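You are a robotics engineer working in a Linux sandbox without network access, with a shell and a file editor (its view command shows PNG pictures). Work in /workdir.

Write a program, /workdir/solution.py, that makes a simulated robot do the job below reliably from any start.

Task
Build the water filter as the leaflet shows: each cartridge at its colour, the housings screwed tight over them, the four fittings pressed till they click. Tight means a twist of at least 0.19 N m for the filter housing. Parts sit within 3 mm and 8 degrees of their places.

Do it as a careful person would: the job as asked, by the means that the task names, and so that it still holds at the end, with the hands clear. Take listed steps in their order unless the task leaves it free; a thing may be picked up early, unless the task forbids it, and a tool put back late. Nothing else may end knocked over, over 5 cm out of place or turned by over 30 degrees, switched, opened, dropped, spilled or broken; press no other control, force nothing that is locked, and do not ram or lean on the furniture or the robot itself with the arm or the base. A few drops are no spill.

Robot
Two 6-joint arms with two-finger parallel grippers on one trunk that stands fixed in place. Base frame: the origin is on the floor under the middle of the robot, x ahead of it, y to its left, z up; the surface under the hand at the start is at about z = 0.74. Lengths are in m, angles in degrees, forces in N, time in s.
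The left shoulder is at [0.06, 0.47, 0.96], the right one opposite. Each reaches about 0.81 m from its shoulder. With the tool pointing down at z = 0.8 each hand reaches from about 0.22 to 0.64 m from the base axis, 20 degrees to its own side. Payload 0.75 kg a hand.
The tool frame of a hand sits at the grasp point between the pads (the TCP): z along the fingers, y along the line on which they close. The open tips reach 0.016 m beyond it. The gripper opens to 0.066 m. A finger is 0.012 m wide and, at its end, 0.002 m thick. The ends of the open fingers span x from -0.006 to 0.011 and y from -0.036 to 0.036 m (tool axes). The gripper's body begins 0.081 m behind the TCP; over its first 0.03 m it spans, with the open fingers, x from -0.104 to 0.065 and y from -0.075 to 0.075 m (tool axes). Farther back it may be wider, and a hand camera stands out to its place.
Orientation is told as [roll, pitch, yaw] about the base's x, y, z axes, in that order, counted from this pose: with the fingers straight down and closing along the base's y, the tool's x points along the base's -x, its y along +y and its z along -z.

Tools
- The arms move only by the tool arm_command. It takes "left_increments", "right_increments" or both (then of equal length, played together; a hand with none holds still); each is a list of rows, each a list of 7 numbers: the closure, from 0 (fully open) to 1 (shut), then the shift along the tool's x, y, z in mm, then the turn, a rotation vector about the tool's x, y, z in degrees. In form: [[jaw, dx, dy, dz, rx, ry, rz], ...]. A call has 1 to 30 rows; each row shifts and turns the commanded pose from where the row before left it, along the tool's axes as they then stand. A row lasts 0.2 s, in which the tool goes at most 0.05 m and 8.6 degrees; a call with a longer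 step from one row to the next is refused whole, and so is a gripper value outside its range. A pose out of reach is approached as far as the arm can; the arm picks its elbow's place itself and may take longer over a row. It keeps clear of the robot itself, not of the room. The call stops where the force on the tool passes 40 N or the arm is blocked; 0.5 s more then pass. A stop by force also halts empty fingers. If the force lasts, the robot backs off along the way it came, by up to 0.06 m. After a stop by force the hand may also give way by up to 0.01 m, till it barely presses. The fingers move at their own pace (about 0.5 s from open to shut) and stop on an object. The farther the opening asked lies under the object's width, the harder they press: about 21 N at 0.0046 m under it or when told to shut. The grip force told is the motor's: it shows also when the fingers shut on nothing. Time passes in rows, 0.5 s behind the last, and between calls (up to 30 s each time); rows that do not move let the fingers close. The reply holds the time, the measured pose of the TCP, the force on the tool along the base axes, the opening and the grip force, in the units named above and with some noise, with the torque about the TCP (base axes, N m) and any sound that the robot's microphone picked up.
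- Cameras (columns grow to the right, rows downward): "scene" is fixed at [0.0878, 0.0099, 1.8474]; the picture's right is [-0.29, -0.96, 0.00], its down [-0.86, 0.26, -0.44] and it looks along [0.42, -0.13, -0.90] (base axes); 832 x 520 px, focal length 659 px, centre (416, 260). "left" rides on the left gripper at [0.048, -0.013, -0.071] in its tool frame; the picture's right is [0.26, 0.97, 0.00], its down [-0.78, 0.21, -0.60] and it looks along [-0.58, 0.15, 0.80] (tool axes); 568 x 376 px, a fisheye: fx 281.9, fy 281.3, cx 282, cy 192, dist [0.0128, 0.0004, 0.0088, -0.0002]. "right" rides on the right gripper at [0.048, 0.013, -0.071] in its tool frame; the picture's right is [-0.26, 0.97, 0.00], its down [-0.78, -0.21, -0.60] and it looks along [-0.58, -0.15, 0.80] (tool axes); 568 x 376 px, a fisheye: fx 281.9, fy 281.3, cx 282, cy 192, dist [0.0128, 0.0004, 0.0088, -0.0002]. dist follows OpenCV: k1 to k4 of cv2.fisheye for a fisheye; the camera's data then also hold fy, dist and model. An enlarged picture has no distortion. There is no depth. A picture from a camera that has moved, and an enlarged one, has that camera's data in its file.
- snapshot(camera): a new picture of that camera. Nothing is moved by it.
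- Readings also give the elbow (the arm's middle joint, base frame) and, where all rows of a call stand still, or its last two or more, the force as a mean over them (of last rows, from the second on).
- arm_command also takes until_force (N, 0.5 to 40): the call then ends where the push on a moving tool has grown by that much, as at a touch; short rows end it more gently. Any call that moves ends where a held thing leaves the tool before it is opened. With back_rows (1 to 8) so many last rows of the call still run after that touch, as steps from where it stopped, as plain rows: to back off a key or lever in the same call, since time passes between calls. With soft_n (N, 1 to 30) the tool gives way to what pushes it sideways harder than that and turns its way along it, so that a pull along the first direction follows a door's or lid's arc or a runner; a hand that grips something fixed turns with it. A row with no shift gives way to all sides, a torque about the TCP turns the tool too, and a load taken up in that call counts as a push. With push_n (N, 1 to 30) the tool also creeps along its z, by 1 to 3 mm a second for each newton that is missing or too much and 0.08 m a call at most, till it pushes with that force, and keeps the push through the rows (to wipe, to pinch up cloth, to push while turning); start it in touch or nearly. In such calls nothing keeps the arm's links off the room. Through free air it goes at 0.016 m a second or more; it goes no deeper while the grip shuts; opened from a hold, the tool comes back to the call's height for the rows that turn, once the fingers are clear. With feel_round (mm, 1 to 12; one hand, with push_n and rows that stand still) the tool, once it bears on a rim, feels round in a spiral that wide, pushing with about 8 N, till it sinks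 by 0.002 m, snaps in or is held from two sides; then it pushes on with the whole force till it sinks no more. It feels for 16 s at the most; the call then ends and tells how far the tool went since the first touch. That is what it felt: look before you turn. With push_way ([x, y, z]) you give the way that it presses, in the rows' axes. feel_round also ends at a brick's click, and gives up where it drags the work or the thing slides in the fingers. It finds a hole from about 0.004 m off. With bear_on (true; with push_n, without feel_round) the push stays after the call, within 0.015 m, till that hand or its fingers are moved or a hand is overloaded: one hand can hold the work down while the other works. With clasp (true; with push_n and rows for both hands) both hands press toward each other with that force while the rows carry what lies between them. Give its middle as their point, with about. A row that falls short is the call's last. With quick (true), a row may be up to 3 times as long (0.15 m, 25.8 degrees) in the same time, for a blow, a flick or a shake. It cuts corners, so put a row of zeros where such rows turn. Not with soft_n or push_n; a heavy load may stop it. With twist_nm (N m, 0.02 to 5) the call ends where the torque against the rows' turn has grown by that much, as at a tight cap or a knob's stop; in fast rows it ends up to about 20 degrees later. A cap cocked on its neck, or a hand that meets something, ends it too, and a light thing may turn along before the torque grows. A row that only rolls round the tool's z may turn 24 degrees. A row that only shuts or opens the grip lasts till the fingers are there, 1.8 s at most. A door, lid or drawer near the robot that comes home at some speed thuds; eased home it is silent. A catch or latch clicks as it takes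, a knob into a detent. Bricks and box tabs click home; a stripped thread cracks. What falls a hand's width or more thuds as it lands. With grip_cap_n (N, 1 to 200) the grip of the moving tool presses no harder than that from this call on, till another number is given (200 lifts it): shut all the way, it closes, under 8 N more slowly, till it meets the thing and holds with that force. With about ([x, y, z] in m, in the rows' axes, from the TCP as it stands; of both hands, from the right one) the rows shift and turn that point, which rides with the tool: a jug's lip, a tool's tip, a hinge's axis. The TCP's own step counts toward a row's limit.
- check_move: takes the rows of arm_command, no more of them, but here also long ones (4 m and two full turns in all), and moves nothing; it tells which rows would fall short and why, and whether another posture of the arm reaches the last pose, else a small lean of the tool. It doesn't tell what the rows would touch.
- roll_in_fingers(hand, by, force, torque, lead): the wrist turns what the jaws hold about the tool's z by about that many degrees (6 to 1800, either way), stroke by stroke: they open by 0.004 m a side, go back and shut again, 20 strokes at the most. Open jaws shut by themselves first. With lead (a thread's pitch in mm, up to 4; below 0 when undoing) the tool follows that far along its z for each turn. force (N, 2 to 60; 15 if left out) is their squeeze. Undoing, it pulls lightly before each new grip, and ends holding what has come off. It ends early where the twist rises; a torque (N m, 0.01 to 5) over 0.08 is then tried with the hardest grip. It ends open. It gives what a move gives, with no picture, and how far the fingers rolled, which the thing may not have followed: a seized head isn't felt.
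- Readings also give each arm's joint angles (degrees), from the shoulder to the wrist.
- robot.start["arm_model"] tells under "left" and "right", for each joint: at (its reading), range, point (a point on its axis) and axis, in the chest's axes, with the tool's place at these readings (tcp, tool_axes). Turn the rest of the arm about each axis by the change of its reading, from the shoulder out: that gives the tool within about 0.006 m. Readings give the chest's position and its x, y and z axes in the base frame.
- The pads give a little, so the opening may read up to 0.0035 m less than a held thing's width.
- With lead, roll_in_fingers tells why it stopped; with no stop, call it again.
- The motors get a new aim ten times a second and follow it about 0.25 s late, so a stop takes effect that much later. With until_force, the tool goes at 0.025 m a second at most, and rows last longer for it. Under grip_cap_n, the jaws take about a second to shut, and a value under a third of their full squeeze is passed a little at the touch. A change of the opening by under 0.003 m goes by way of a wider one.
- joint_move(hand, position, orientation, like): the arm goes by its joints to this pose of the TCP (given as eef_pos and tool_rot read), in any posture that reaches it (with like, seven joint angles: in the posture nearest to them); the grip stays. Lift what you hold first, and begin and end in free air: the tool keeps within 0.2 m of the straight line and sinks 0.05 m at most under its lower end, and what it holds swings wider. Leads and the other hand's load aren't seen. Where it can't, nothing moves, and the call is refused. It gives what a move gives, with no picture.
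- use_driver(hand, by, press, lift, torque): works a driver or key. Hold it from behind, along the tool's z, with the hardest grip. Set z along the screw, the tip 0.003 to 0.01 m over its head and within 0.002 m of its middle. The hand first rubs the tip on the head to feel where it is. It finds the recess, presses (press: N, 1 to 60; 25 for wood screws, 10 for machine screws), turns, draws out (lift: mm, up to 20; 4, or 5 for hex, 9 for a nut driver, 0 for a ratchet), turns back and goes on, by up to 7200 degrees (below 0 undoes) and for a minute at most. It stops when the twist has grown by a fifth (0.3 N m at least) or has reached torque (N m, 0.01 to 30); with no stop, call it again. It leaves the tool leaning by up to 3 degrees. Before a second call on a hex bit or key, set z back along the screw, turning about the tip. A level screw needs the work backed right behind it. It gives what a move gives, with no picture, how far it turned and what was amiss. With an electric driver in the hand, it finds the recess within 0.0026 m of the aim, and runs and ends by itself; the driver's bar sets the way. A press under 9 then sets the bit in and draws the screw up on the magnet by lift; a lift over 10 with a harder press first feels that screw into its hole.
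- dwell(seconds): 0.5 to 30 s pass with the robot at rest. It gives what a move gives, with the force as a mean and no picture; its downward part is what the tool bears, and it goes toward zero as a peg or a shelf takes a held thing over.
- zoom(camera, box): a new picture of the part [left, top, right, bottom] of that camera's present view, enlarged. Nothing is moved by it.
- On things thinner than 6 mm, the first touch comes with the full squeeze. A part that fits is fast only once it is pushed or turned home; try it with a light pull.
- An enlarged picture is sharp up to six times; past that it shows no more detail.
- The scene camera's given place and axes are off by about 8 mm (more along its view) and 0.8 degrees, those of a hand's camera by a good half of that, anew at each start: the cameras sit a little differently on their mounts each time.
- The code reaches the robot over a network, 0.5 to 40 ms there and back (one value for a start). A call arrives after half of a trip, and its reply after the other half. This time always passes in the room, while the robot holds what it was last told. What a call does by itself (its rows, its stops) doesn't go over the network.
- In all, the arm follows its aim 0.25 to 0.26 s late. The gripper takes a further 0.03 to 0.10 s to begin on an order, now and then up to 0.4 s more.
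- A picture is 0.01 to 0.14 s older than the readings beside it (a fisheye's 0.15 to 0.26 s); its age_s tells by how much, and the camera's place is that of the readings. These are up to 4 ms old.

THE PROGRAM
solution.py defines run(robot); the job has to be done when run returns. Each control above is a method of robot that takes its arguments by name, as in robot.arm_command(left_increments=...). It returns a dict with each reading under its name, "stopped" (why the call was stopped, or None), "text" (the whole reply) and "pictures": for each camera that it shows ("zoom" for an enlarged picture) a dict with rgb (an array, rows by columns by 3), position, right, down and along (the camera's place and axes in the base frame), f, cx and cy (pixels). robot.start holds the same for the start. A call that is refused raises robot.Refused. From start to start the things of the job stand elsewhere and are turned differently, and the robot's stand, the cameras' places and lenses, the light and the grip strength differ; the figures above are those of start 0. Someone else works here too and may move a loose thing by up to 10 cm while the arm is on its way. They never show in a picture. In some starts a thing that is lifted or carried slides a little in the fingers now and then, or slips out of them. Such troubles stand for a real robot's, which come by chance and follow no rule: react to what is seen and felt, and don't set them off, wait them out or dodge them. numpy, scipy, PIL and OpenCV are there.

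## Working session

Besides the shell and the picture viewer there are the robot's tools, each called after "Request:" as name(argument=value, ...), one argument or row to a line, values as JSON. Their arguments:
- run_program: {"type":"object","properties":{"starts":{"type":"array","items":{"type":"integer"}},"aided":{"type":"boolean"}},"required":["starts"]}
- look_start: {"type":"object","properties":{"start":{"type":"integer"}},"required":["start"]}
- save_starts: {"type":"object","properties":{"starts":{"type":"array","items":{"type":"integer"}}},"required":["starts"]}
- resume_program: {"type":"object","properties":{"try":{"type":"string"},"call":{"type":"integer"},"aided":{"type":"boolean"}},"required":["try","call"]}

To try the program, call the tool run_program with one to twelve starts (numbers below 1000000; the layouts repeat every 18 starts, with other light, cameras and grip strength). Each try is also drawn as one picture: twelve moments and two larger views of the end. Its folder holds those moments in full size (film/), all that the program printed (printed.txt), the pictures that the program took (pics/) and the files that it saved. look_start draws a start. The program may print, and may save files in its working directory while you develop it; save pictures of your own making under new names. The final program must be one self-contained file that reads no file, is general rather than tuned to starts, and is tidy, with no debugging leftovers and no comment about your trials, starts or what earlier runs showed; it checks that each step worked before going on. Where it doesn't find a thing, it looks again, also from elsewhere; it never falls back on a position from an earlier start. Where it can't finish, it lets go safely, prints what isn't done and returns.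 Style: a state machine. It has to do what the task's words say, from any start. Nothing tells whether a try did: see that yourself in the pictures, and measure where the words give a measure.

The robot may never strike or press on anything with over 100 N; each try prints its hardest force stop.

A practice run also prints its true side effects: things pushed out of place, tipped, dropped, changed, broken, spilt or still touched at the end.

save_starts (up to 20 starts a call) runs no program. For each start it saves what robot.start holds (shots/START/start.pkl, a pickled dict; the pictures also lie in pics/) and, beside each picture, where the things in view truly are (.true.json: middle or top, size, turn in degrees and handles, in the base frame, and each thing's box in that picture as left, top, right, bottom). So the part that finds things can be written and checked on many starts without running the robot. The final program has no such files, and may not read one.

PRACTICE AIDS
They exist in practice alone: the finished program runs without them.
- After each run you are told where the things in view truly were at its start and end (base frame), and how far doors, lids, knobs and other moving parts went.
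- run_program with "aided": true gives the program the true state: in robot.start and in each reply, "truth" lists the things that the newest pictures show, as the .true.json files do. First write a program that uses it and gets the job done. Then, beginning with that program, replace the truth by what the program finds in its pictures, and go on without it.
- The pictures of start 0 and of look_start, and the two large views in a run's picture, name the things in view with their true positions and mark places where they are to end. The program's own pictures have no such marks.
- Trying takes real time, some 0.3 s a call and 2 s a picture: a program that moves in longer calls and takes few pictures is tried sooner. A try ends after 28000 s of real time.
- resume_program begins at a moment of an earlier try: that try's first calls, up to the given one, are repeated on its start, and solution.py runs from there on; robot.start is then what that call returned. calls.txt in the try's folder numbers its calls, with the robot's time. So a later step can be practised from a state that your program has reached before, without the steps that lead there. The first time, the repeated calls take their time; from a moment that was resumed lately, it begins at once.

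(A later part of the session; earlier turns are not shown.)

```bash
cd /workdir; cat src/f_arm.py src/g_world.py
```

```text
# -------------------------------------------------------------------------------------- arms

SHOULDERS = {"left": np.array([0.06, 0.47, 0.96]), "right": np.array([0.06, -0.47, 0.96])}
UPPER_ARM, UPPER_ARM_BEND = np.hypot(0.05955, 0.3), np.arctan2(0.05955, 0.3)
FOREARM, HAND = 0.3, 0.2
WRIST_TO_TOOL = np.array([[0, 0, 1.0], [0, 1, 0], [-1, 0, 0]])
TOOL_DOWN = np.diag([-1.0, 1, -1])
JOINT_LOW = np.array([-100, -60, 22, -125, 14, -165]) * DEG
JOINT_HIGH = np.array([100, 66, 160, 125, 120, 165]) * DEG
FRICTION_LEAD = np.array([[-0.1, -1.3, -0.45, -0.2, -0.12, -0.2], [0.1, 0.3, 0.45, 0.2, 0.12, 0.2]]) * DEG
STIFFNESS = np.array([43.0, 80, 150, 10, 37, 10])            # N m per radian
OPEN = 0.066


def chain(shoulder, angles):
    """The tool pose at these joint angles, and each joint's axis and a point on it."""
    waist = rot_z(angles[0])
    elbow = shoulder + waist @ rot_y(angles[1] + UPPER_ARM_BEND) @ (UP * UPPER_ARM)
    forearm = waist @ rot_y(angles[1] + angles[2] - np.pi / 2)
    wrist = elbow + forearm[:, 0] * FOREARM
    hand = forearm @ rot_x(angles[3]) @ rot_y(angles[4])
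    tool = hand @ rot_x(angles[5]) @ WRIST_TO_TOOL
    axes = np.array([UP, waist[:, 1], waist[:, 1], forearm[:, 0], hand[:, 1], hand[:, 0]])
    return frame(tool, wrist + tool[:, 2] * HAND), axes, np.array([shoulder, shoulder, elbow, wrist, wrist, wrist])


def joint_angles(shoulder, poses):
    """Joint angles for tool poses, with the elbow up and the wrist bent forward."""
    tool = poses[..., :3, :3]
    x, y, z = np.moveaxis(poses[..., :3, 3] - tool[..., 2] * HAND - shoulder, -1, 0)
    waist, out = np.arctan2(y, x), np.hypot(x, y)
    span = np.hypot(out, z)
    rise = np.arctan2(z, out) + np.arccos(np.clip((UPPER_ARM ** 2 + span ** 2 - FOREARM ** 2) / (2 * UPPER_ARM * span), -1, 1))
    pitch = np.arctan2(UPPER_ARM * np.sin(rise) - z, out - UPPER_ARM * np.cos(rise))
    ahead = np.stack([np.cos(waist) * np.cos(pitch), np.sin(waist) * np.cos(pitch), -np.sin(pitch)], -1)
    left = np.stack([-np.sin(waist), np.cos(waist), 0 * waist], -1)
    wrist = np.stack([ahead, left, np.cross(ahead, left)], -2) @ tool @ WRIST_TO_TOOL.T
    lift = np.pi / 2 - rise - UPPER_ARM_BEND
    return np.stack([waist, lift, pitch + np.pi / 2 - lift, np.arctan2(wrist[..., 1, 0], -wrist[..., 2, 0]),
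                     np.arccos(np.clip(wrist[..., 0, 0], -1, 1)), np.arctan2(wrist[..., 0, 1], wrist[..., 0, 2])], -1)


def joint_margin(angles):
    return np.minimum(angles - JOINT_LOW, JOINT_HIGH - angles).min(-1)


class Arm:
    """One arm: its calibration, and motion that makes up for the friction in its joints."""

    CALIBRATION = np.diag([*(np.array([0.8, 0.6, 0.5, 2, 1.5, 2]) * DEG), *[2.5 * MM] * 3])
    SLACK = spread(0.5 * MM, tilt=0.15 * DEG)

    def __init__(self, robot, belief, side):
        self.robot, self.belief, self.side = robot, belief, side
        self.errors = np.zeros(15)      # joint offsets, shift of the shoulder, unexplained twist
        self.slots = belief.enrol(self, 15)
        self.slack_slots = slice(self.slots.start + 9, self.slots.stop)
        belief.fade(slice(self.slots.start, self.slack_slots.start), 0.0, self.CALIBRATION)
        belief.fade(self.slack_slots, 0.0, self.SLACK)
        self.jaw, self.held, self.readings = 0.0, None, None
        self.take(robot.start)
        self.aim = self.readings                # what the motors were last told
        self.leads = FRICTION_LEAD.copy()       # aim less reading, as a joint moves back or forth
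        self.lens = robot.start["pictures"][side]
        self.mount = inverse(self.read_pose(robot.start)) @ camera_pose(self.lens)
        doubt = twist_map(np.zeros(3), np.zeros(3), self.mount[:3, :3]) @ spread(2.7 * MM, 4.5 * MM, 0.3 * DEG)
        self.camera = Camera(belief, self.mount, doubt, self)

    # -- where the tool is

    def read_pose(self, reply):
        turn = Rotation.from_euler("xyz", reply[self.side + "_tool_rot"], degrees=True).as_matrix()
        return frame(turn @ TOOL_DOWN, reply[self.side + "_eef_pos"])

    def take(self, reply):
        self.reply, self.gap = reply, reply[self.side + "_finger_gap"]
        self.note(self.read_pose(reply))

    def note(self, read_pose):
        readings = joint_angles(SHOULDERS[self.side], read_pose)
        if self.readings is not None:
            share = np.exp(-norm(wrap(readings - self.readings)) / 0.8)
            self.errors[9:] *= share
            self.belief.fade(self.slack_slots, share, self.SLACK * np.sqrt(1 - share ** 2))
        self.readings = readings

    @property
    def shoulder(self):
        return SHOULDERS[self.side] + self.errors[6:9]

    @property
    def angles(self):
        return self.readings + self.errors[:6]

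    @property
    def pose(self):
        return self.tool_at(self.angles)

    def tool_at(self, angles):
        pose = chain(self.shoulder, angles)[0]
        return moved(pose, self.errors[9:], pose[:3, 3])

    def solve(self, pose):
        return joint_angles(self.shoulder, moved(pose, -self.errors[9:], pose[:3, 3]))

    def joint_twists(self, point):
        _, axes, places = chain(self.shoulder, self.angles)
        return np.vstack([np.cross(axes, point - places).T, axes.T])

    def jacobian(self, point):
        jacobian = np.zeros((6, Belief.SIZE))
        slack = twist_map(self.pose[:3, 3], point, np.eye(3))
        jacobian[:, self.slots] = np.hstack([self.joint_twists(point), np.eye(6, 3), slack])
        return jacobian

    def correct(self, step):
        self.errors += step

    # -- motion

    def command(self, aims, rest=0, **options):
        """Leads the motors' aim through these joint readings, in rows of allowed length."""
        shoulder, rows = SHOULDERS[self.side], []
        last = chain(shoulder, self.aim)[0]
        for goal in aims:
            distance, angle = gap_between(last, chain(shoulder, goal)[0])
            count = int(max(distance / 0.04, angle / (7.5 * DEG), np.abs(goal - self.aim).max() / (8 * DEG))) + 1
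            for share in np.arange(1, count + 1) / count:
                pose = chain(shoulder, self.aim + (goal - self.aim) * share)[0]
                step, last = inverse(last) @ pose, pose
                rows.append([self.jaw, *(step[:3, 3] / MM).tolist(), *(rotvec(step[:3, :3]) / DEG).tolist()])
            self.aim = goal
        rows += [[self.jaw, 0, 0, 0, 0, 0, 0]] * rest
        for first in range(0, len(rows), 30):
            self.take(self.robot.arm_command(**{self.side + "_increments": rows[first:first + 30]}, **options))
            if self.reply["stopped"]:
                self.aim = self.readings
                return False
        return True

    def follow(self, path, rest=0, careful=False, free=True):
        """Moves through true joint angles; careful takes up the joints' play before it starts."""
        here, aims, ways = self.readings, [], np.zeros(6)
        lead = np.clip(self.aim - here, *self.leads)
        for goal in np.array(path) - self.errors[:6]:
            ways = np.where(np.abs(goal - here) > 0.06 * DEG, np.sign(goal - here), ways)
            lead = np.select([ways < 0, ways > 0], self.leads, lead)
            if careful and not aims and np.abs(here + lead - self.aim).max() > 0.4 * DEG:
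                aims.append(here + lead)
            aims.append(goal + lead)
            here = goal
        arrived = self.command(aims, rest)
        if arrived and free:
            short = np.clip(here - self.readings, -0.6 * DEG, 0.6 * DEG) * np.abs(ways)
            self.leads += short * np.where([ways < 0, ways > 0], 0.75, 0.25)
            self.leads.sort(0)
        return arrived

    def line(self, goal, step=0.02, rest=0, free=True):
        """Moves straight to the pose, about this far in each row."""
        start = self.pose
        distance, angle = gap_between(start, goal)
        count = int(max(distance / step, angle / (6 * DEG))) + 1
        return self.follow([self.solve(blend(start, goal, (k + 1) / count)) for k in range(count)], rest, True, free)

    def settle(self, goal, tolerance, point=(0, 0, 0), tries=3):
        """Corrects the pose until this point of the tool is within the tolerance."""
        for _ in range(tries):
            if norm(apply(self.pose, point) - apply(goal, point)) < tolerance or not self.line(goal):
                break

    def grip(self, opening, **options):
        self.jaw = float(np.clip(1 - opening / OPEN, 0, 1))
        self.command([], rest=1, **options)

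    def push(self, force, point, rows=4, rest=1):
        """Leans on what the tool touches, with this force at this point and no torque."""
        lead = self.joint_twists(point)[:3].T @ force / STIFFNESS
        goal = self.readings + lead + np.clip(self.leads.mean(0) + 5 * lead, *self.leads)
        return self.command([self.aim + (goal - self.aim) * (k + 1) / rows for k in range(rows)], rest)

    # -- seeing

    def shape(self):
        """The arm's links and hand, roughly, as they hide things from the scene camera."""
        tool, _, places = chain(self.shoulder, self.angles)
        shape = Shape().hull(np.vstack([apply(tool, gripper_balls(self.gap)[0]) + 0.02 * way for way in (*np.eye(3), *-np.eye(3))]) / MM)
        for a, b in zip(places[1:4] / MM, np.array([*places[2:4], apply(tool, (0, 0, -0.1))]) / MM):
            shape.lathe([(-40, 55), (norm(b - a) + 20, 55)], a, b - a)
        return shape

    def look(self, points, least=0.2):
        """An enlarged picture from the hand camera that takes in these points."""
        local = apply(inverse(self.camera.pose), points)
        flat = np.clip(local[:, :2] / np.maximum(local[:, 2:], 0.01), (-1.3, -0.75), (1.3, 0.75))
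        (u, v), half = (flat.min(0) + flat.max(0)) / 2, max(np.ptp(flat, axis=0).max() / 2, least)
        ends = np.array([(u - half, v), (u + half, v)])
        ends *= (self.lens["f"] * np.arctan(norm(ends)) / np.maximum(norm(ends), 1e-9))[:, None]
        height, width = self.lens["rgb"].shape[:2]
        left, right = np.clip(ends[:, 0] + self.lens["cx"], 0, width).tolist()
        middle = float(np.clip(ends[:, 1].mean() + self.lens["cy"], 12, height - 12))
        picture = self.robot.zoom(camera=self.side, box=[left, middle - 10, right, middle + 10])["pictures"]["zoom"]
        self.note(camera_pose(picture) @ inverse(self.mount))
        return View(picture, self.camera)


# ------------------------------------------------------------------------------------- world

STANDING, UPSIDE_DOWN = np.eye(3), rot_x(np.pi)
LYING, LYING_OVER = rot_x(np.pi / 2), rot_x(-np.pi / 2)


@dataclass(eq=False)
class Kind:
    name: str
    shape: Shape
    middle: tuple               # a point near its centre, in millimetres
    rests: tuple                # the ways in which it can rest on a level surface, and their odds
    round: bool = True
    colour: tuple = None        # the usual colour as View.colours gives it, and the tolerance
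    probes: tuple = ()          # heights on its axis where it shows this colour
    roughness: float = 0.15     # how far its edges may lie from the model's, in millimetres
    support: float = 0.5        # how much of its outline a picture must bear out


def cartridge_kind(name, colour, tolerance):
    return Kind(name, cartridge_shape(), (0, 0, 45.6), ((STANDING, 0), (LYING, -0.08)),
                colour=(colour, tolerance), probes=(15, 35, 55))


BASE = Kind("filter base", base_shape(), (0, 0, 0), ((STANDING, 0),), False)
BOARD = Kind("board", board_shape(), (0, 0, 0), ((STANDING, 0),), False, roughness=0.5, support=0.45)
LEAFLET = Kind("leaflet", leaflet_shape(), (0, 70, 132), ((STANDING, 0),), False, roughness=3.0, support=0.35)
SEDIMENT = cartridge_kind("sediment cartridge", (-0.3, 0.07, -0.2), (0.5, 0.09, 0.16))
CARBON = cartridge_kind("carbon cartridge", (-1.55, 0, 0), (0.85, 0.18, 0.25))
FINE = cartridge_kind("fine cartridge", (-1.0, -0.4, 0.5), (0.8, 0.25, 0.25))
HOUSING = Kind("housing", housing_shape(), (0, 0, 55.5), ((STANDING, 0), (LYING, -0.03), (UPSIDE_DOWN, -0.2)),
               colour=((-0.75, -0.17, 0.07), (0.5, 0.15, 0.17)), probes=(45, 60, 75, 90), support=0.45)
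STOPPER = Kind("vent stopper", stopper_shape(), (0, 0, 19), ((STANDING, 0), (LYING, -0.08), (UPSIDE_DOWN, -0.15)),
               colour=((-1.0, 0.85, -0.1), (0.9, 0.35, 0.4)), probes=(18, 22, 26), roughness=0.3, support=0.55)
KNOB = Kind("tap knob", knob_shape(), (0, 0, 9.5), ((STANDING, 0), (LYING, -0.2)),
            colour=((-1.4, 0, 0), (0.85, 0.18, 0.25)), probes=(5, 10, 15), roughness=0.3, support=0.6)
ELBOW = Kind("inlet elbow", elbow_shape(), (4, 0, 24), ((LYING, 0), (LYING_OVER, 0), (UPSIDE_DOWN, -0.25)), False,
             colour=((-0.8, 0.01, 0), (0.7, 0.13, 0.2)), probes=(16, 24, 32), roughness=0.3, support=0.6)
SPOUT = Kind("spout", spout_shape(), (15, 0, 55), ((rot_x(1.67), 0), (rot_x(-1.67), 0)), False,
             roughness=0.5, support=0.5)


class Thing(Body):
    """A thing in the room.  Its parent is the arm that holds it or the base that it sits in."""

    def __init__(self, belief, kind):
        super().__init__(belief, np.eye(4), spread(0), pivot=np.array(kind.middle) * MM)
        self.kind, self.shape, self.known = kind, kind.shape, False
        self.radius = norm(self.shape.points - self.pivot).max()

    @property
    def points(self):
        return apply(self.pose, self.shape.points)

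    def distance(self, points):
        return self.shape.distance(apply(inverse(self.pose), points))


@dataclass
class Lead:
    """A place where a picture may show a thing."""
    view: View
    rest: np.ndarray        # the pose in which the thing would rest there
    doubt: np.ndarray
    match: Match
    odds: float

    @property
    def merit(self):
        return self.match.merit + self.odds


class World:
    """What is known of the room, and how pictures add to it."""

    AREA = np.array([(0.2, -0.75), (0.95, 0.45)])

    def __init__(self, robot):
        self.robot, self.belief = robot, Belief()
        self.arms = [Arm(robot, self.belief, side) for side in ("right", "left")]
        self.lens = robot.start["pictures"]["scene"]
        self.camera = Camera(self.belief, camera_pose(self.lens), spread(8 * MM, 12 * MM, 0.8 * DEG))
        kinds = BOARD, BASE, LEAFLET, FINE, CARBON, SEDIMENT, HOUSING, HOUSING, HOUSING, STOPPER, KNOB, ELBOW, SPOUT
        self.things = [Thing(self.belief, kind) for kind in kinds]
        self.board, self.base, self.leaflet, *self.parts = self.things
        self.clothes = Shape()
        self.rigid = []         # parts that are fast on the base and help to find it

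    def known(self, *left_out):
        return [thing for thing in self.things if thing.known and thing not in left_out]

    def level(self, points):
        """The height of the table, the board or its blocks under each point."""
        height = np.full(points.shape[:-1], TABLE)
        if self.board.known:
            local = apply(inverse(self.board.pose), points)
            for corners in self.board.shape.points.reshape(-1, 8, 3):
                low, high = corners.min(0), corners.max(0)
                over = np.all((local[..., :2] > low[:2]) & (local[..., :2] < high[:2]), -1)
                height[over] = TABLE + BOARD_THICKNESS + high[2]
        return height

    # -- pictures of the scene camera

    def scene_pixels(self, points):
        local = apply(inverse(self.camera.pose), points)
        return local[:, :2] / local[:, 2:] * self.lens["f"] + (self.lens["cx"], self.lens["cy"])

    def scene_zoom(self, corner, size):
        return self.robot.zoom(camera="scene", box=[*corner.tolist(), *(corner + size).tolist()])["pictures"]["zoom"]

    def close_up(self, points):
        """An enlarged picture from the scene camera that takes in these points."""
        whole, pixels = np.array(self.lens["rgb"].shape[1::-1]), self.scene_pixels(points)
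        size = whole * np.clip(np.max((np.ptp(pixels, axis=0) + 12) / whole), 1 / 6, 1)
        corner = np.clip((pixels.min(0) + pixels.max(0) - size) / 2, 0, whole - size)
        return View(self.scene_zoom(corner, size), self.camera)

    def overview(self):
        """The scene camera's whole view, pieced together at twice its size."""
        half = np.array(self.lens["rgb"].shape[1::-1]) / 2
        tiles = [[self.scene_zoom(half * (column, row), half) for column in (0, 1)] for row in (0, 1)]
        rgb = np.vstack([np.hstack([tile["rgb"] for tile in row]) for row in tiles])
        return View({**tiles[0][0], "rgb": rgb}, self.camera)

    # -- measuring

    def members(self, thing):
        return [(thing.shape, np.eye(4))] + [(other.shape, other.local) for other in self.rigid if other.parent is thing]

    def fitter(self, view, thing):
        view.pose = view.camera.pose
        hiders = [(other.shape, other.pose, 1 * MM) for other in self.known(thing, self.board)
                  if other.parent is not thing or thing.known and other not in self.rigid]
        for arm in self.arms:
            if arm.camera is view.camera:
                hiders.append((finger_bodies(arm.gap), arm.pose, 1 * MM))
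            elif view.camera is self.camera:
                hiders.append((arm.shape(), np.eye(4), 0))
        return Fitter(view, self.members(thing), thing.pivot, hiders, thing.kind.roughness * MM)

    def measure(self, view, thing, effort=1.0, start=None, fitter=None):
        """Fits the thing near where it is believed to be.  None: too little of it is in view."""
        fitter = fitter or self.fitter(view, thing)
        pivot = thing.middle
        jacobian = thing.jacobian(pivot) - view.camera.jacobian(pivot)
        prior = jacobian @ self.belief.covariance @ jacobian.T + spread(0.15 * MM, tilt=0.05 * DEG) ** 2
        doubt = np.linalg.cholesky(prior)
        if len(fitter.outline(thing.pose)[0]) < 20:
            return None
        match = fitter.fit(thing.pose, doubt, effort) if start is None else fitter.refine(start, thing.pose, doubt, (3, 2))
        if match.support < thing.kind.support or match.strain > 6.5:
            return False
        self.belief.update(jacobian, prior, twist_between(thing.pose, match.pose, pivot), match.information)
        return True

    def take_white(self, view):
        """Notes how this camera shows the white top of the base."""
        top = apply(self.base.pose, np.array([(x, -16, 0) for x in range(-120, 121, 10)]) * MM)
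        pixels = view.project(top)
        x, y = pixels[view.contains(pixels)].astype(int).T
        if len(x) > 5:
            view.camera.white = np.percentile(view.rgb[y, x], 75, axis=0)

    # -- finding

    def has_colour(self, view, kind, points):
        mean, tolerance = kind.colour
        return np.all(np.abs(view.colours(view.project(points)) - mean) < tolerance, -1)

    def places(self, view, thing, rest, step, near):
        """Where the thing's middle might be if it rests in this way."""
        kind = thing.kind
        low, high = self.AREA if near is None else (near[:2] - 0.13, near[:2] + 0.13)
        x, y = np.meshgrid(*(np.arange(a, b, step) for a, b in zip(low, high + (0.12 * (kind is LEAFLET), 0))))
        places = np.column_stack([x.ravel(), y.ravel(), 0 * x.ravel()])
        ground = {BASE: TABLE + BOARD_THICKNESS + BASE_HEIGHT - 26.5 * MM, BOARD: TABLE, LEAFLET: TABLE}
        foot = 0.45 * np.ptp(thing.shape.points[:, 1]) * np.vstack([np.eye(2, 3), -np.eye(2, 3)])
        level = ground[kind] if kind in ground else np.sort(self.level(places[:, None] + foot), 1)[:, 1:3].mean(1)
        places[:, 2] = level - ((thing.shape.points - thing.pivot) @ rest[2]).min()
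        places = places[view.contains(view.project(places)) & ((places - view.eye) @ view.pose[:3, 2] > 0.05)]
        if kind.colour:
            places = places[self.has_colour(view, kind, places)]
        if thing in self.parts and len(places):
            places = places[view.is_busy(places, min(thing.radius, 0.035)) & (self.clothes.distance(places) > -0.02)]
            for other in self.known(thing, self.board):
                if other.kind is not HOUSING:
                    back = inverse(other.pose)
                    places = places[~other.shape.hides(apply(back, view.eye), apply(back, places), -2 * MM)]
        return places

    def sweep(self, view, thing, rest, places, step):
        """Rough poses at which the thing's outline lies on edges of the picture, best first."""
        fitter, found = Fitter(view, self.members(thing), thing.pivot), []
        if thing.kind.round and abs(rest[2, 2]) > 0.99:
            mains, turns = [0.0], [0.0]
        else:
            mains = [-np.pi / 2] if thing.kind in (BOARD, LEAFLET) else np.arange(6) * np.pi / 3
            count = int(np.ceil(np.pi / 3 * thing.radius / (1.5 * step)))
            turns = (np.arange(count) - (count - 1) / 2) * np.pi / 3 / count
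        size = np.median(norm(places - view.eye)) * (0.2 if thing in self.parts else 0.13)
        cells = np.floor((places - places.min(0))[:, :2] / size) @ (1, 1000)
        for cell in np.unique(cells):
            group = places[cells == cell]
            centre = group[norm(group - group.mean(0)).argmin()]
            for main in mains:
                found += fitter.slide(frame(rot_z(main) @ rest, centre) @ shift(-thing.pivot), group, turns, step)
        return sorted(found, key=lambda entry: -entry[0])

    def rest_doubt(self, thing, pose, across, yaw):
        """The doubt about a thing that rests on something, given that about its place and turn."""
        if thing not in self.parts:
            return spread(across, *{BASE: (2 * MM, 0.7 * DEG), BOARD: (0.5 * MM, 0.1 * DEG), LEAFLET: (6 * MM, DEG)}[thing.kind], yaw)
        uneven = np.ptp(self.level(apply(pose, thing.pivot + 1.15 * (thing.shape.points - thing.pivot)))) > 0
        if abs(pose[2, 2]) < 0.99 or not thing.kind.round:
            return spread(across, (5 if uneven else 1.5) * MM, (10 if uneven else 6) * DEG, yaw)
        return spread(across, (5 if uneven else 1) * MM, (8 if uneven and thing.kind is KNOB else 0.7) * DEG, DEG)

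    def try_out(self, view, thing, rough, step, count, odds):
        """Fits the thing at the best few of the rough poses."""
        fitter, tried, leads = self.fitter(view, thing), [], []
        for score, pose in rough[:120]:
            fresh = all(np.any(np.array(gap_between(pose, other)) > (2 * step, 0.5)) for other in tried)
            if len(tried) < count and score > 0.55 * rough[0][0] and fresh and self.has_room(thing, pose):
                tried.append(pose)
                doubt = self.rest_doubt(thing, pose, step, step / thing.radius)
                doubt += spread(0) if thing in self.parts else spread(0, 10 * MM, 0.7 * DEG, 0)
                match = fitter.fit(pose, doubt, 0.15, 1)
                hidden = 1 - match.count / max(len(Fitter(view, fitter.members, thing.pivot).outline(match.pose, border=None)[0]), 1)
                if match.count >= 12 and self.looks_like(view, thing.kind, match.pose):
                    leads.append(Lead(view, pose, doubt, match, odds - hidden ** 2 * (thing in self.parts)))
        return leads

    def look_closer(self, thing, lead, pictures):
        points = apply(lead.match.pose, thing.shape.points)
        shown = [view for view in pictures if view.contains(view.project(points), 20).all()]
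        pictures += [] if shown else [self.close_up(points)]
        view = shown[0] if shown else pictures[-1]
        match = self.fitter(view, thing).refine(lead.match.pose, lead.rest, lead.doubt, (8, 5, 3, 2))
        return Lead(view, lead.rest, lead.doubt, match, lead.odds)

    def propped(self, thing, lead):
        """Leads for a small part that leans on something, near another lead."""
        step, rough = 2 * MM, []
        grid = np.array([(x, y, 0) for x in range(-5, 6) for y in range(-5, 6)]) * step
        for tilt in np.arange(25, 130, 22) * DEG:
            for spin in [0.0] if thing.kind.round else np.arange(12) * np.pi / 6:
                rest = rot_x(tilt) @ rot_z(spin)
                middle = apply(lead.match.pose, thing.pivot)
                height = self.level(middle[None])[0] - ((thing.shape.points - thing.pivot) @ rest[2]).min()
                rough += self.sweep(lead.view, thing, rest, lead.view.on_level(lead.view.project(middle), height) + grid, step)[:3]
        return self.try_out(lead.view, thing, sorted(rough, key=lambda entry: -entry[0]), step, 5, -0.05)

    def find(self, view, thing, near=None):
        """Looks for the thing all over the picture, or near a place."""
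        thing.known, kind, leads = False, thing.kind, []
        step = 0.004 + 0.03 * thing.radius
        for number, (rest, odds) in enumerate(kind.rests):
            if (kind, number) not in view.sweeps:
                places = self.places(view, thing, rest, step, near)
                view.sweeps[kind, number] = self.sweep(view, thing, rest, places, step) if len(places) else []
            leads += self.try_out(view, thing, view.sweeps[kind, number], step, 3 if odds else 5, odds)
        leads.sort(key=lambda lead: -lead.merit)
        leads = [lead for lead in leads[:4] if lead.merit > max(0.6 * kind.support, 0.75 * leads[0].merit)]
        if view.camera is self.camera and thing in self.parts:
            pictures = []
            leads = sorted((self.look_closer(thing, lead, pictures) for lead in leads), key=lambda lead: -lead.merit)
        if leads and thing.radius < 0.03 and leads[0].merit < 0.76:
            leads += self.propped(thing, leads[0])
        best = max(leads, key=lambda lead: lead.merit, default=None)
        if best and best.merit > kind.support - 0.05:
            thing.put(best.rest, self.rest_doubt(thing, best.rest, 0.05, 0.2))
            thing.known = bool(self.measure(best.view, thing, start=best.match.pose))
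        return thing.known

    def has_room(self, thing, pose):
        core = apply(pose, thing.pivot + 0.6 * (thing.shape.points[::5] - thing.pivot))
        return thing not in self.parts or all(other.distance(core).min() > 0 for other in self.known(thing, self.board, self.leaflet))

    def looks_like(self, view, kind, pose):
        return not kind.colour or self.has_colour(view, kind, apply(pose, np.outer(kind.probes, UP) * MM)).mean() > 0.5

    def find_clothes(self, view):
        """Takes large patches of strong colour on the table for heaps of cloth."""
        cell = 0.005
        x, y = np.meshgrid(np.arange(0.1, 1.0, cell), np.arange(-0.95, 0.65, cell))
        ground = np.dstack([x, y, 0 * x + TABLE + 0.03])
        pixels = view.project(ground)
        strong = (norm(view.colours(pixels)[..., 1:]) > 0.55) & view.contains(pixels)
        strong = cv2.morphologyEx(np.uint8(strong), cv2.MORPH_CLOSE, np.ones((3, 3)))
        strong = cv2.morphologyEx(strong, cv2.MORPH_OPEN, cv2.getStructuringElement(cv2.MORPH_ELLIPSE, (13, 13)))
        count, labels = cv2.connectedComponents(cv2.erode(strong, np.ones((5, 5))))
        self.clothes = Shape()
        for label in range(1, count):
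            patch = ground[labels == label][:, :2]
            rim = patch[(patch @ circle(UP, 10)[0][:, :2].T).argmax(0)]
            crown = (rim + patch.mean(0)) / 2
            corners = [(*xy, z) for ring, z in ((rim, TABLE), (rim, TABLE + 0.03), (crown, TABLE + 0.085)) for xy in ring]
            self.clothes.hull(np.array(corners) / MM)

    def survey(self):
        """Looks with the scene camera for everything whose place isn't known."""
        view = self.overview()
        for thing in self.things:
            if not thing.known and self.find(view, thing) and thing is self.base:
                self.take_white(view)
                self.find_clothes(view)
```

```bash
cd /workdir; cat src/h_plan.py; cat dev/plan.py dev/fake.py dev/all.sh
```

```text
# ---------------------------------------------------------------------------------- planning

PINCH = np.array([3.5, 0, 13]) * MM         # the point between the fingertips that takes a part
HOVER = 0.045
AZIMUTHS = np.arange(24) * 15 * DEG
LEANS = np.array([0, *(side * lean for lean in (12, 24, 34, 43, 51, 58, 65, 77, 90, 105, 120, 135) for side in (1, -1))]) * DEG


@dataclass
class Grip:
    """Where the fingers pinch a part, across its axis; in millimetres."""
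    height: float
    width: float
    cost: float = 0.0
    out: float = 0.0        # how far the middle of the pinch lies along the part's x, which is then the closing line


@dataclass
class Seat:
    """Where a part goes on the base, and how far it travels into that place; in millimetres."""
    place: tuple
    height: float
    depth: float
    turn: float = 0.0

    @property
    def pose(self):
        return frame(rot_z(self.turn), np.array([*self.place, self.height]) * MM)


CARTRIDGE_GRIPS = [Grip(72, 38.8), Grip(50, 38.8, 0.4)]
GRIPS = {SEDIMENT: CARTRIDGE_GRIPS, CARBON: CARTRIDGE_GRIPS, FINE: CARTRIDGE_GRIPS,
         HOUSING: [Grip(88, 54), Grip(62, 54, 0.3)], STOPPER: [Grip(22.5, 16.4)], KNOB: [Grip(12, 26.3)],
         ELBOW: [Grip(30, 18), Grip(30, 34, 0.1, 8)], SPOUT: [Grip(23, 24.9), Grip(48, 9, 1.0)]}
CARTRIDGE_SEATS = {kind: Seat(place, 9.7, 16) for kind, place in zip((SEDIMENT, CARBON, FINE), BOSSES)}
HOUSING_SEATS = [Seat(place, 7, 94) for place in BOSSES]
FITTING_SEATS = {STOPPER: Seat(VENT, -12.4, 12.4), KNOB: Seat(TAP, 0.5, 13.5),
                 ELBOW: Seat(INLET, -13, 13, np.pi), SPOUT: Seat(OUTLET, -12.4, 12.4, -np.pi / 2)}


def leaned(azimuth, lean):
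    """Tool axes with the fingers leaning from straight down toward this azimuth."""
    return rot_z(azimuth) @ rot_y(-lean) @ TOOL_DOWN


def opening_for(width):
    return min(width + 0.014, OPEN)


class Grasps:
    """The ways to hold one kind of part, as tool poses in the part's frame.

    Grasps of one family hold the part alike: on a round part they differ only in azimuth.
    """

    def __init__(self, kind):
        rows = []
        for number, grip in enumerate(GRIPS[kind]):
            centres, radii, room = gripper_balls(grip.width * MM + 1 * MM)
            for k, lean in enumerate(LEANS):
                for azimuth in (np.pi / 2, -np.pi / 2) if grip.out else AZIMUTHS:
                    axes = leaned(azimuth, lean)
                    pose = frame(axes, np.array([grip.out, 0, grip.height]) * MM - axes @ PINCH)
                    if np.all(kind.shape.distance(apply(pose, centres)) > radii + (room - 2 * MM) * (room > 4.5 * MM) - 0.3 * MM):
                        family = number * len(LEANS) + k if kind.round else len(rows)
                        rows.append((pose, grip.width * MM, family, grip.cost))
        self.kind = kind
        self.poses, self.widths, self.families, self.costs = (np.array(column) for column in zip(*rows))
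        self.ways_in = {}

    def way_in(self, up):
        """Which grasps the open fingers reach from above, when this direction of the part is up."""
        key = tuple(np.round(up, 2))
        if key not in self.ways_in:
            free = self.poses[:, :3, 2] @ up < -0.33
            for width in np.unique(self.widths):
                centres, radii, _ = gripper_balls(opening_for(width))
                for lift in (0, 0.012, 0.026, HOVER):
                    some = free & (self.widths == width)
                    points = place_points(self.poses[some], centres) + up * lift
                    free[some] = np.all(self.kind.shape.distance(points) > radii + 1.5 * MM, 1)
            self.ways_in[key] = free
        return self.ways_in[key]

    def by_family(self, costs):
        least = np.full((*costs.shape[:-1], self.families.max() + 1), np.inf)
        np.minimum.at(least.T, self.families, costs.T)
        return least


def place_points(poses, points):
    return points @ np.swapaxes(poses[..., :3, :3], -1, -2) + poses[..., None, :3, 3]


@dataclass
class Leg:
    """One pick and place."""
    cost: float
    arm: Arm
    grasp: np.ndarray       # the tool's pose in the part's frame
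    width: float
    support: Thing          # what the part is put on or in; None for the table or the board's top
    target: np.ndarray      # the part's pose there, in the frame of that support
    depth: float            # how far it travels into its place


@dataclass
class Stroke:
    """An arc through which one hand can turn a housing."""
    arm: Arm
    lean: float
    first: float            # azimuths in the frame of the base; the hand turns from first down to last
    last: float


class Planner:
    def __init__(self, world):
        self.world = world
        self.grasps = {kind: Grasps(kind) for kind in GRIPS}

    # -- clearance

    def clearance(self, centres, radii, obstacles):
        """For each set of balls, the least gap to the table and to the obstacles, up to 3 cm."""
        gaps = np.minimum(centres[..., 2] - TABLE - radii, 0.03)
        radii = np.broadcast_to(radii, gaps.shape)
        low = centres - (radii + 0.03)[..., None]
        high = centres + (radii + 0.03)[..., None]
        for shape, pose in obstacles:
            points = apply(pose, shape.points)
            near = low[..., 2] < points[:, 2].max(initial=0)
            near[near] = np.all((low[near] < points.max(0, initial=-9)) & (high[near] > points.min(0, initial=9)), -1)
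            gaps[near] = np.minimum(gaps[near], shape.distance(apply(inverse(pose), centres[near])) - radii[near])
        return gaps.min(-1)

    def obstacles(self, *left_out):
        return [(thing.shape, thing.pose) for thing in self.world.known(*left_out)] + [(self.world.clothes, np.eye(4))]

    def strain(self, arm, tools, lifts):
        """The cost of the arm's postures at these tool poses and straight above them."""
        costs = np.zeros(len(tools))
        for lift in lifts:
            live = np.isfinite(costs)
            angles = joint_angles(arm.shoulder, shift(UP * lift) @ tools[live]) - arm.errors[:6]
            margin = joint_margin(angles)
            cost = np.maximum(1 - margin / (14 * DEG), 0) ** 2 + 0.1 * np.abs(angles[:, 3]) + 0.04 * np.abs(angles[:, 5])
            costs[live] = np.maximum(costs[live], np.where(margin > 0, cost, np.inf))
        return costs

    def grasp_costs(self, arm, kind, poses, obstacles, lift, wanted=True):
        """The cost of each grasp on a part at each of the poses; infinite where it can't be taken."""
        grasps = self.grasps[kind]
        costs = np.full((len(poses), len(grasps.poses)), np.inf)
        at, which = np.nonzero(np.array([grasps.way_in(pose[2, :3]) for pose in poses]) & wanted)
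        tools = poses[at] @ grasps.poses[which]
        cost = self.strain(arm, tools, (lift, 0.0)) + grasps.costs[which] + 0.5 * (0.9 + tools[:, 2, 2]).clip(0)
        for width in np.unique(grasps.widths):
            centres, radii, room = gripper_balls(opening_for(width))
            some = np.nonzero(np.isfinite(cost) & (grasps.widths[which] == width))[0]
            for chunk in np.array_split(some, len(some) // 4000 + 1):
                points = place_points(tools[chunk], centres)
                gaps = self.clearance(points, radii + room, obstacles)
                spare = self.clearance(points[gaps > 0, 12:], (radii + room)[12:], obstacles)
                cost[chunk[gaps > 0]] += 1.2 * np.maximum(1 - spare / 0.012, 0) ** 2
                cost[chunk[gaps <= 0]] = np.inf
        costs[at, which] = cost
        return costs

    # -- pick and place

    def free_spots(self, thing):
        """A few level places with room to put the thing down."""
        world = self.world
        x, y = np.meshgrid(np.arange(-0.29, 0.3, 0.02), np.arange(-0.15, 0.27, 0.02))
        spots = apply(world.board.pose, np.column_stack([x.ravel(), y.ravel(), 0 * x.ravel()]))
        levels = world.level(spots[:, None] + circle(UP, 12)[0] * (thing.radius + 0.008))
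        spots[:, 2] = levels[:, 0] + 0.01
        room = np.min([other.distance(spots) for other in world.known(thing, world.board)] + [world.clothes.distance(spots)], 0)
        reach = np.min([norm((spots - arm.shoulder)[:, :2]) for arm in world.arms], 0)
        worth = np.minimum(room - thing.radius, 0.06) - 0.3 * np.maximum(reach - 0.42, 0)
        worth[(np.ptp(levels, axis=1) > 0) | (room < thing.radius + 0.012)] = -np.inf
        return Fitter.distinct(spots[np.argsort(-worth)[:np.isfinite(worth).sum()]], np.eye(3), 0.07, 9) - UP * 0.01

    def stopovers(self, thing, obstacles):
        """Places for putting the thing down to take it anew: support, pose in its frame, depth."""
        kind, board, found = thing.kind, self.world.board, []
        for rest, odds in kind.rests:
            upright = rest[2, 2] > 0.99
            if odds > -0.1 and (kind is not STOPPER) and (upright or kind is not KNOB):
                for spot in self.free_spots(thing):
                    for yaw in [0.0] if upright else AZIMUTHS[::2]:
                        pose = frame(rot_z(yaw) @ rest, spot) @ shift(-thing.pivot)
                        found.append((None, shift(UP * (spot[2] - apply(pose, thing.shape.points)[:, 2].min())) @ pose, 0.0))
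        if kind in (STOPPER, ELBOW, SPOUT):
            depth = FITTING_SEATS[kind].depth * MM
            for hole in np.array(HOLDERS) * MM:
                for yaw in [0.0] if kind.round else AZIMUTHS[::2]:
                    local = frame(rot_z(yaw), hole - UP * depth)
                    above = apply(board.pose @ local, thing.shape.points[thing.shape.points[:, 2] > depth + 2 * MM])
                    if self.clearance(above, 0.0, [entry for entry in obstacles if entry[0] is not board.shape]) > 0.008:
                        found.append((board, local, depth))
        return found

    def next_leg(self, thing, seat, barred=()):
        """The first leg of the cheapest way to bring the thing to its seat, or None."""
        world, grasps, obstacles = self.world, self.grasps[thing.kind], self.obstacles(thing)
        stops = [(world.base, seat.pose, seat.depth * MM)]

        def costs_at(poses, lift, wanted=True):
            return np.array([self.grasp_costs(arm, thing.kind, np.array(poses), obstacles, lift, wanted) for arm in world.arms])

        starts = costs_at([thing.pose], HOVER)[:, 0]
        for side, tool in barred:
            alike = np.sum(grasps.poses[:, :3, :3] * (thing.pose[:3, :3].T @ tool), (1, 2)) > 2.85
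            starts[[arm.side for arm in world.arms].index(side), alike] += 2.0
        ends = costs_at([world.base.pose @ seat.pose], seat.depth * MM + 0.025)
        onward = grasps.by_family(ends)         # per arm, stop and family: the cost from there on
        totals = grasps.by_family(starts)[:, None] + onward
        if totals.min() > 2.5:
            extra = self.stopovers(thing, obstacles)
            if extra:
                stops += extra
                between = costs_at([local if support is None else support.pose @ local for support, local, _ in extra], HOVER)
                ends, families = np.concatenate([ends, between], 1), grasps.by_family(between)
                penalty = np.array([2.0 + (depth == 0 and local[2, 2] < 0.99) * thing.kind.round for _, local, depth in extra])
                for _ in range(2):
                    rest = (families + onward.min(1, keepdims=True)).min((0, 2)) + penalty
                    onward = np.concatenate([onward[:, :1], families + rest[:, None]], 1)
                totals = grasps.by_family(starts)[:, None] + onward
        if not np.isfinite(totals.min()):
            return None
        arm, stop, family = np.unravel_index(totals.argmin(), totals.shape)
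        pick, put = (np.where(grasps.families == family, costs, np.inf).argmin() for costs in (starts[arm], ends[arm, stop]))
        support, local, depth = stops[stop]
        target = local @ grasps.poses[put] @ inverse(grasps.poses[pick])
        return Leg(totals.min(), world.arms[arm], grasps.poses[pick], grasps.widths[pick], support, target, depth)

    # -- screwing

    @staticmethod
    def screw_grasp(place, lean, azimuth):
        """The tool's pose on a housing, in the frame of the base."""
        axes = leaned(azimuth, lean)
        return frame(axes, np.array([*place, 93]) * MM - axes @ (PINCH * (lean != 0, 1, 1)))

    def best_stroke(self, base_pose, place, obstacles):
        """The widest arc, leaning the hand no more than pays."""
        centres, radii, room = gripper_balls(OPEN)
        step, best, merit = 5 * DEG, None, 0.0
        azimuths = np.arange(-72, 73) * step
        for lean in np.array([0, 14, 22, 30, 38, 46, 54, 62]) * DEG:
            tools = base_pose @ np.array([self.screw_grasp(place, lean, azimuth) for azimuth in azimuths[:72]])
            clear = self.clearance(place_points(tools, centres), radii + room, obstacles) > 0
            for arm in self.world.arms:
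                angles = joint_angles(arm.shoulder, tools) - arm.errors[:6]
                good = clear & (joint_margin(angles) > 3 * DEG) & np.isfinite(self.strain(arm, tools, (0.035,)))
                length = 0
                for k in range(len(azimuths)):
                    smooth = np.abs(angles[k % 72] - angles[(k - 1) % 72]).max() < 3 * step
                    length = (length + 1 if smooth else 1) if good[k % 72] else 0
                    if (length - 1) * step * (1 - 0.25 * lean) > merit:
                        best, merit = Stroke(arm, lean, azimuths[k], azimuths[k - length + 1]), (length - 1) * step * (1 - 0.25 * lean)
        return best
from fake import *
def load(n):
    R=type('R',(),{})(); R.start=pickle.load(open(f'/workdir/shots/{n}/start.pkl','rb')); W=World(R); poses,W.clothes=pickle.load(open(f'w{n}.pkl','rb'))
    for th,(k,p) in zip(W.things,poses): th.known=k; th.put(p,spread(.002))
    return W
def desc(leg,th):
    if leg is None: return 'NONE'
    a=th.pose@leg.grasp; T=(leg.target if leg.support is None else leg.support.pose@leg.target)@leg.grasp
    return f"{leg.arm.side[0]}{np.degrees(np.arccos(-a[2,2])):.0f}>{np.degrees(np.arccos(-T[2,2])):.0f}{'t' if leg.support is None else 'h' if leg.support.kind is BOARD else ''}"
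if __name__=='__main__':
  P=None
  for n in map(int,sys.argv[1:]):
    W=load(n); t=time.time()
    if P is None: P=Planner(W)
    P.world=W; out=[]
    def do(th,seat):
        o=[]
        for k in range(4):
            leg=P.next_leg(th,seat); o.append(desc(leg,th)+(f'({leg.cost:.1f})' if leg and k==0 else ''))
            if leg is None or leg.support is W.base: break
            th.put(leg.target if leg.support is None else leg.support.pose@leg.target,spread(.001))
        th.put(seat.pose,spread(.001),W.base); out.append(th.kind.name.split()[-1][:2]+':'+','.join(o))
    for th in W.parts[:3]: do(th,CARTRIDGE_SEATS[th.kind])
    seats=sorted(HOUSING_SEATS,key=lambda s:-norm(apply(W.base.pose,s.pose[:3,3])-W.arms[0].shoulder))
    for th,seat in zip(sorted(W.parts[3:6],key=lambda t:t.middle[0]),seats):
        do(th,seat); inner=[c for c in W.parts[:3] if CARTRIDGE_SEATS[c.kind].place==seat.place]
        s=P.best_stroke(W.base.pose,seat.place,P.obstacles(th,*inner)); out.append('[NONE]' if s is None else f'[{s.arm.side[0]}{s.lean/DEG:.0f}/{(s.first-s.last)/DEG:.0f}]')
    for th in W.parts[6:]: do(th,FITTING_SEATS[th.kind])
    print(n,f'{time.time()-t:.0f}s',*out,flush=True)
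from shapefit import *
import pickle,time,sys
np.set_printoptions(precision=2,suppress=True,linewidth=200)
class Fake:
    def __init__(s,n):
        s.d=data.load(n); s.start=pickle.load(open(f'/workdir/shots/{n}/start.pkl','rb')); s.M=data.mosaic(s.d); s.n=0
        for h,sg in (('left',1),('right',-1)):
            s.start[h+'_eef_pos']=[.06+.28*np.cos(70*DEG),sg*(.47+.28*np.sin(70*DEG)),1.06]; s.start[h+'_tool_rot']=[0,0,sg*70]
    def zoom(s,camera,box):
        s.n+=1; L=s.d['scene']; k=832/(box[2]-box[0]); c=dict(L,f=L['f']*k,cx=(L['cx']-box[0])*k,cy=(L['cy']-box[1])*k); out=None
        for src in [s.M]+([z for t,z in s.d['zooms'] if norm(np.array([(416-z['cx'])/z['f']-(416-c['cx'])/c['f'],(260-z['cy'])/z['f']-(260-c['cy'])/c['f']]))<.12] if k>2.1 else []):
            r=c['f']/src['f']; A=np.array([[r,0,c['cx']-r*src['cx']+(r-1)/2],[0,r,c['cy']-r*src['cy']+(r-1)/2]])
            im=cv2.warpAffine(src['rgb'],A,(832,520),flags=cv2.INTER_CUBIC,borderMode=cv2.BORDER_REPLICATE); m=cv2.warpAffine(np.ones((src['rgb'].shape[:2]),np.uint8),A,(832,520),flags=cv2.INTER_NEAREST)>0
            if out is None: out=im
            else: out[m]=im[m]
        c['rgb']=out; return {'pictures':{'zoom':c}}
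def check(W,truth):
    tb=[t for t in truth if t['name']=='filter base'][0]
    fix=frame(rot_z(tb['yaw']*DEG),[*tb['centre'][:2],.7824])@inverse(W.base.pose) if W.base.known else np.eye(4); out=[]
    for th in W.things:
        if not th.known: out.append(th.kind.name+' MISSING'); continue
        if th not in W.parts: continue
        p=apply(fix,th.points); loc=th.shape.points; c=apply(fix@th.pose,(loc.min(0)+loc.max(0))/2)
        ts=[t for t in truth if th.kind.name in t['name']]
        if not ts: out.append(th.kind.name+' notruth'); continue
        t=min(ts,key=lambda t:norm(c-t['centre'])); e=norm(c-t['centre'])/MM; tilt=np.degrees(np.arccos(th.pose[2,2]))
        if e>10 or abs(tilt-t["tilt"])>10: out.append(f"{th.kind.name} e{e:.0f} tilt {tilt:.0f}/{t['tilt']}")
    return out
V=os.environ.get('V')
if __name__=='__main__':
    for n in map(int,sys.argv[1:]) if sys.argv[1:] else data.avail():
        R=Fake(n); W=World(R); t=time.time(); sup=[]
        orig=Fitter.refine
        def m(view,thing,effort=1,start=None,fitter=None,f=W.measure):
            def rf(self,*a): r=orig(self,*a); sup.append(round(r.support*100)); return r
            Fitter.refine=rf; r=f(view,thing,effort,start,fitter); Fitter.refine=orig; V and print(thing.kind.name,sup[-1],twist_between(camera_pose(W.lens),W.camera.pose,np.array([.5,-.1,.75]))*([1e3]*3+[57.3]*3)); return r
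        W.measure=m; W.survey()
        print(n,f'{time.time()-t:.0f}s z{R.n}',*sup,len(W.clothes.hulls),check(W,R.d['truth']),flush=True)
        W.robot=None; del W.measure
        for a in W.arms: a.robot=None
        pickle.dump(([(th.known,th.pose) for th in W.things],W.clothes),open(f'/workdir/dev/w{n}.pkl','wb'))
(python3 $1 0 1 2 3 4 6 7 > /tmp/a.txt 2>&1 &  python3 $1 8 10 11 14 15 16 17 > /tmp/b.txt 2>&1; wait); cat /tmp/a.txt /tmp/b.txt | cut -c1-330
```

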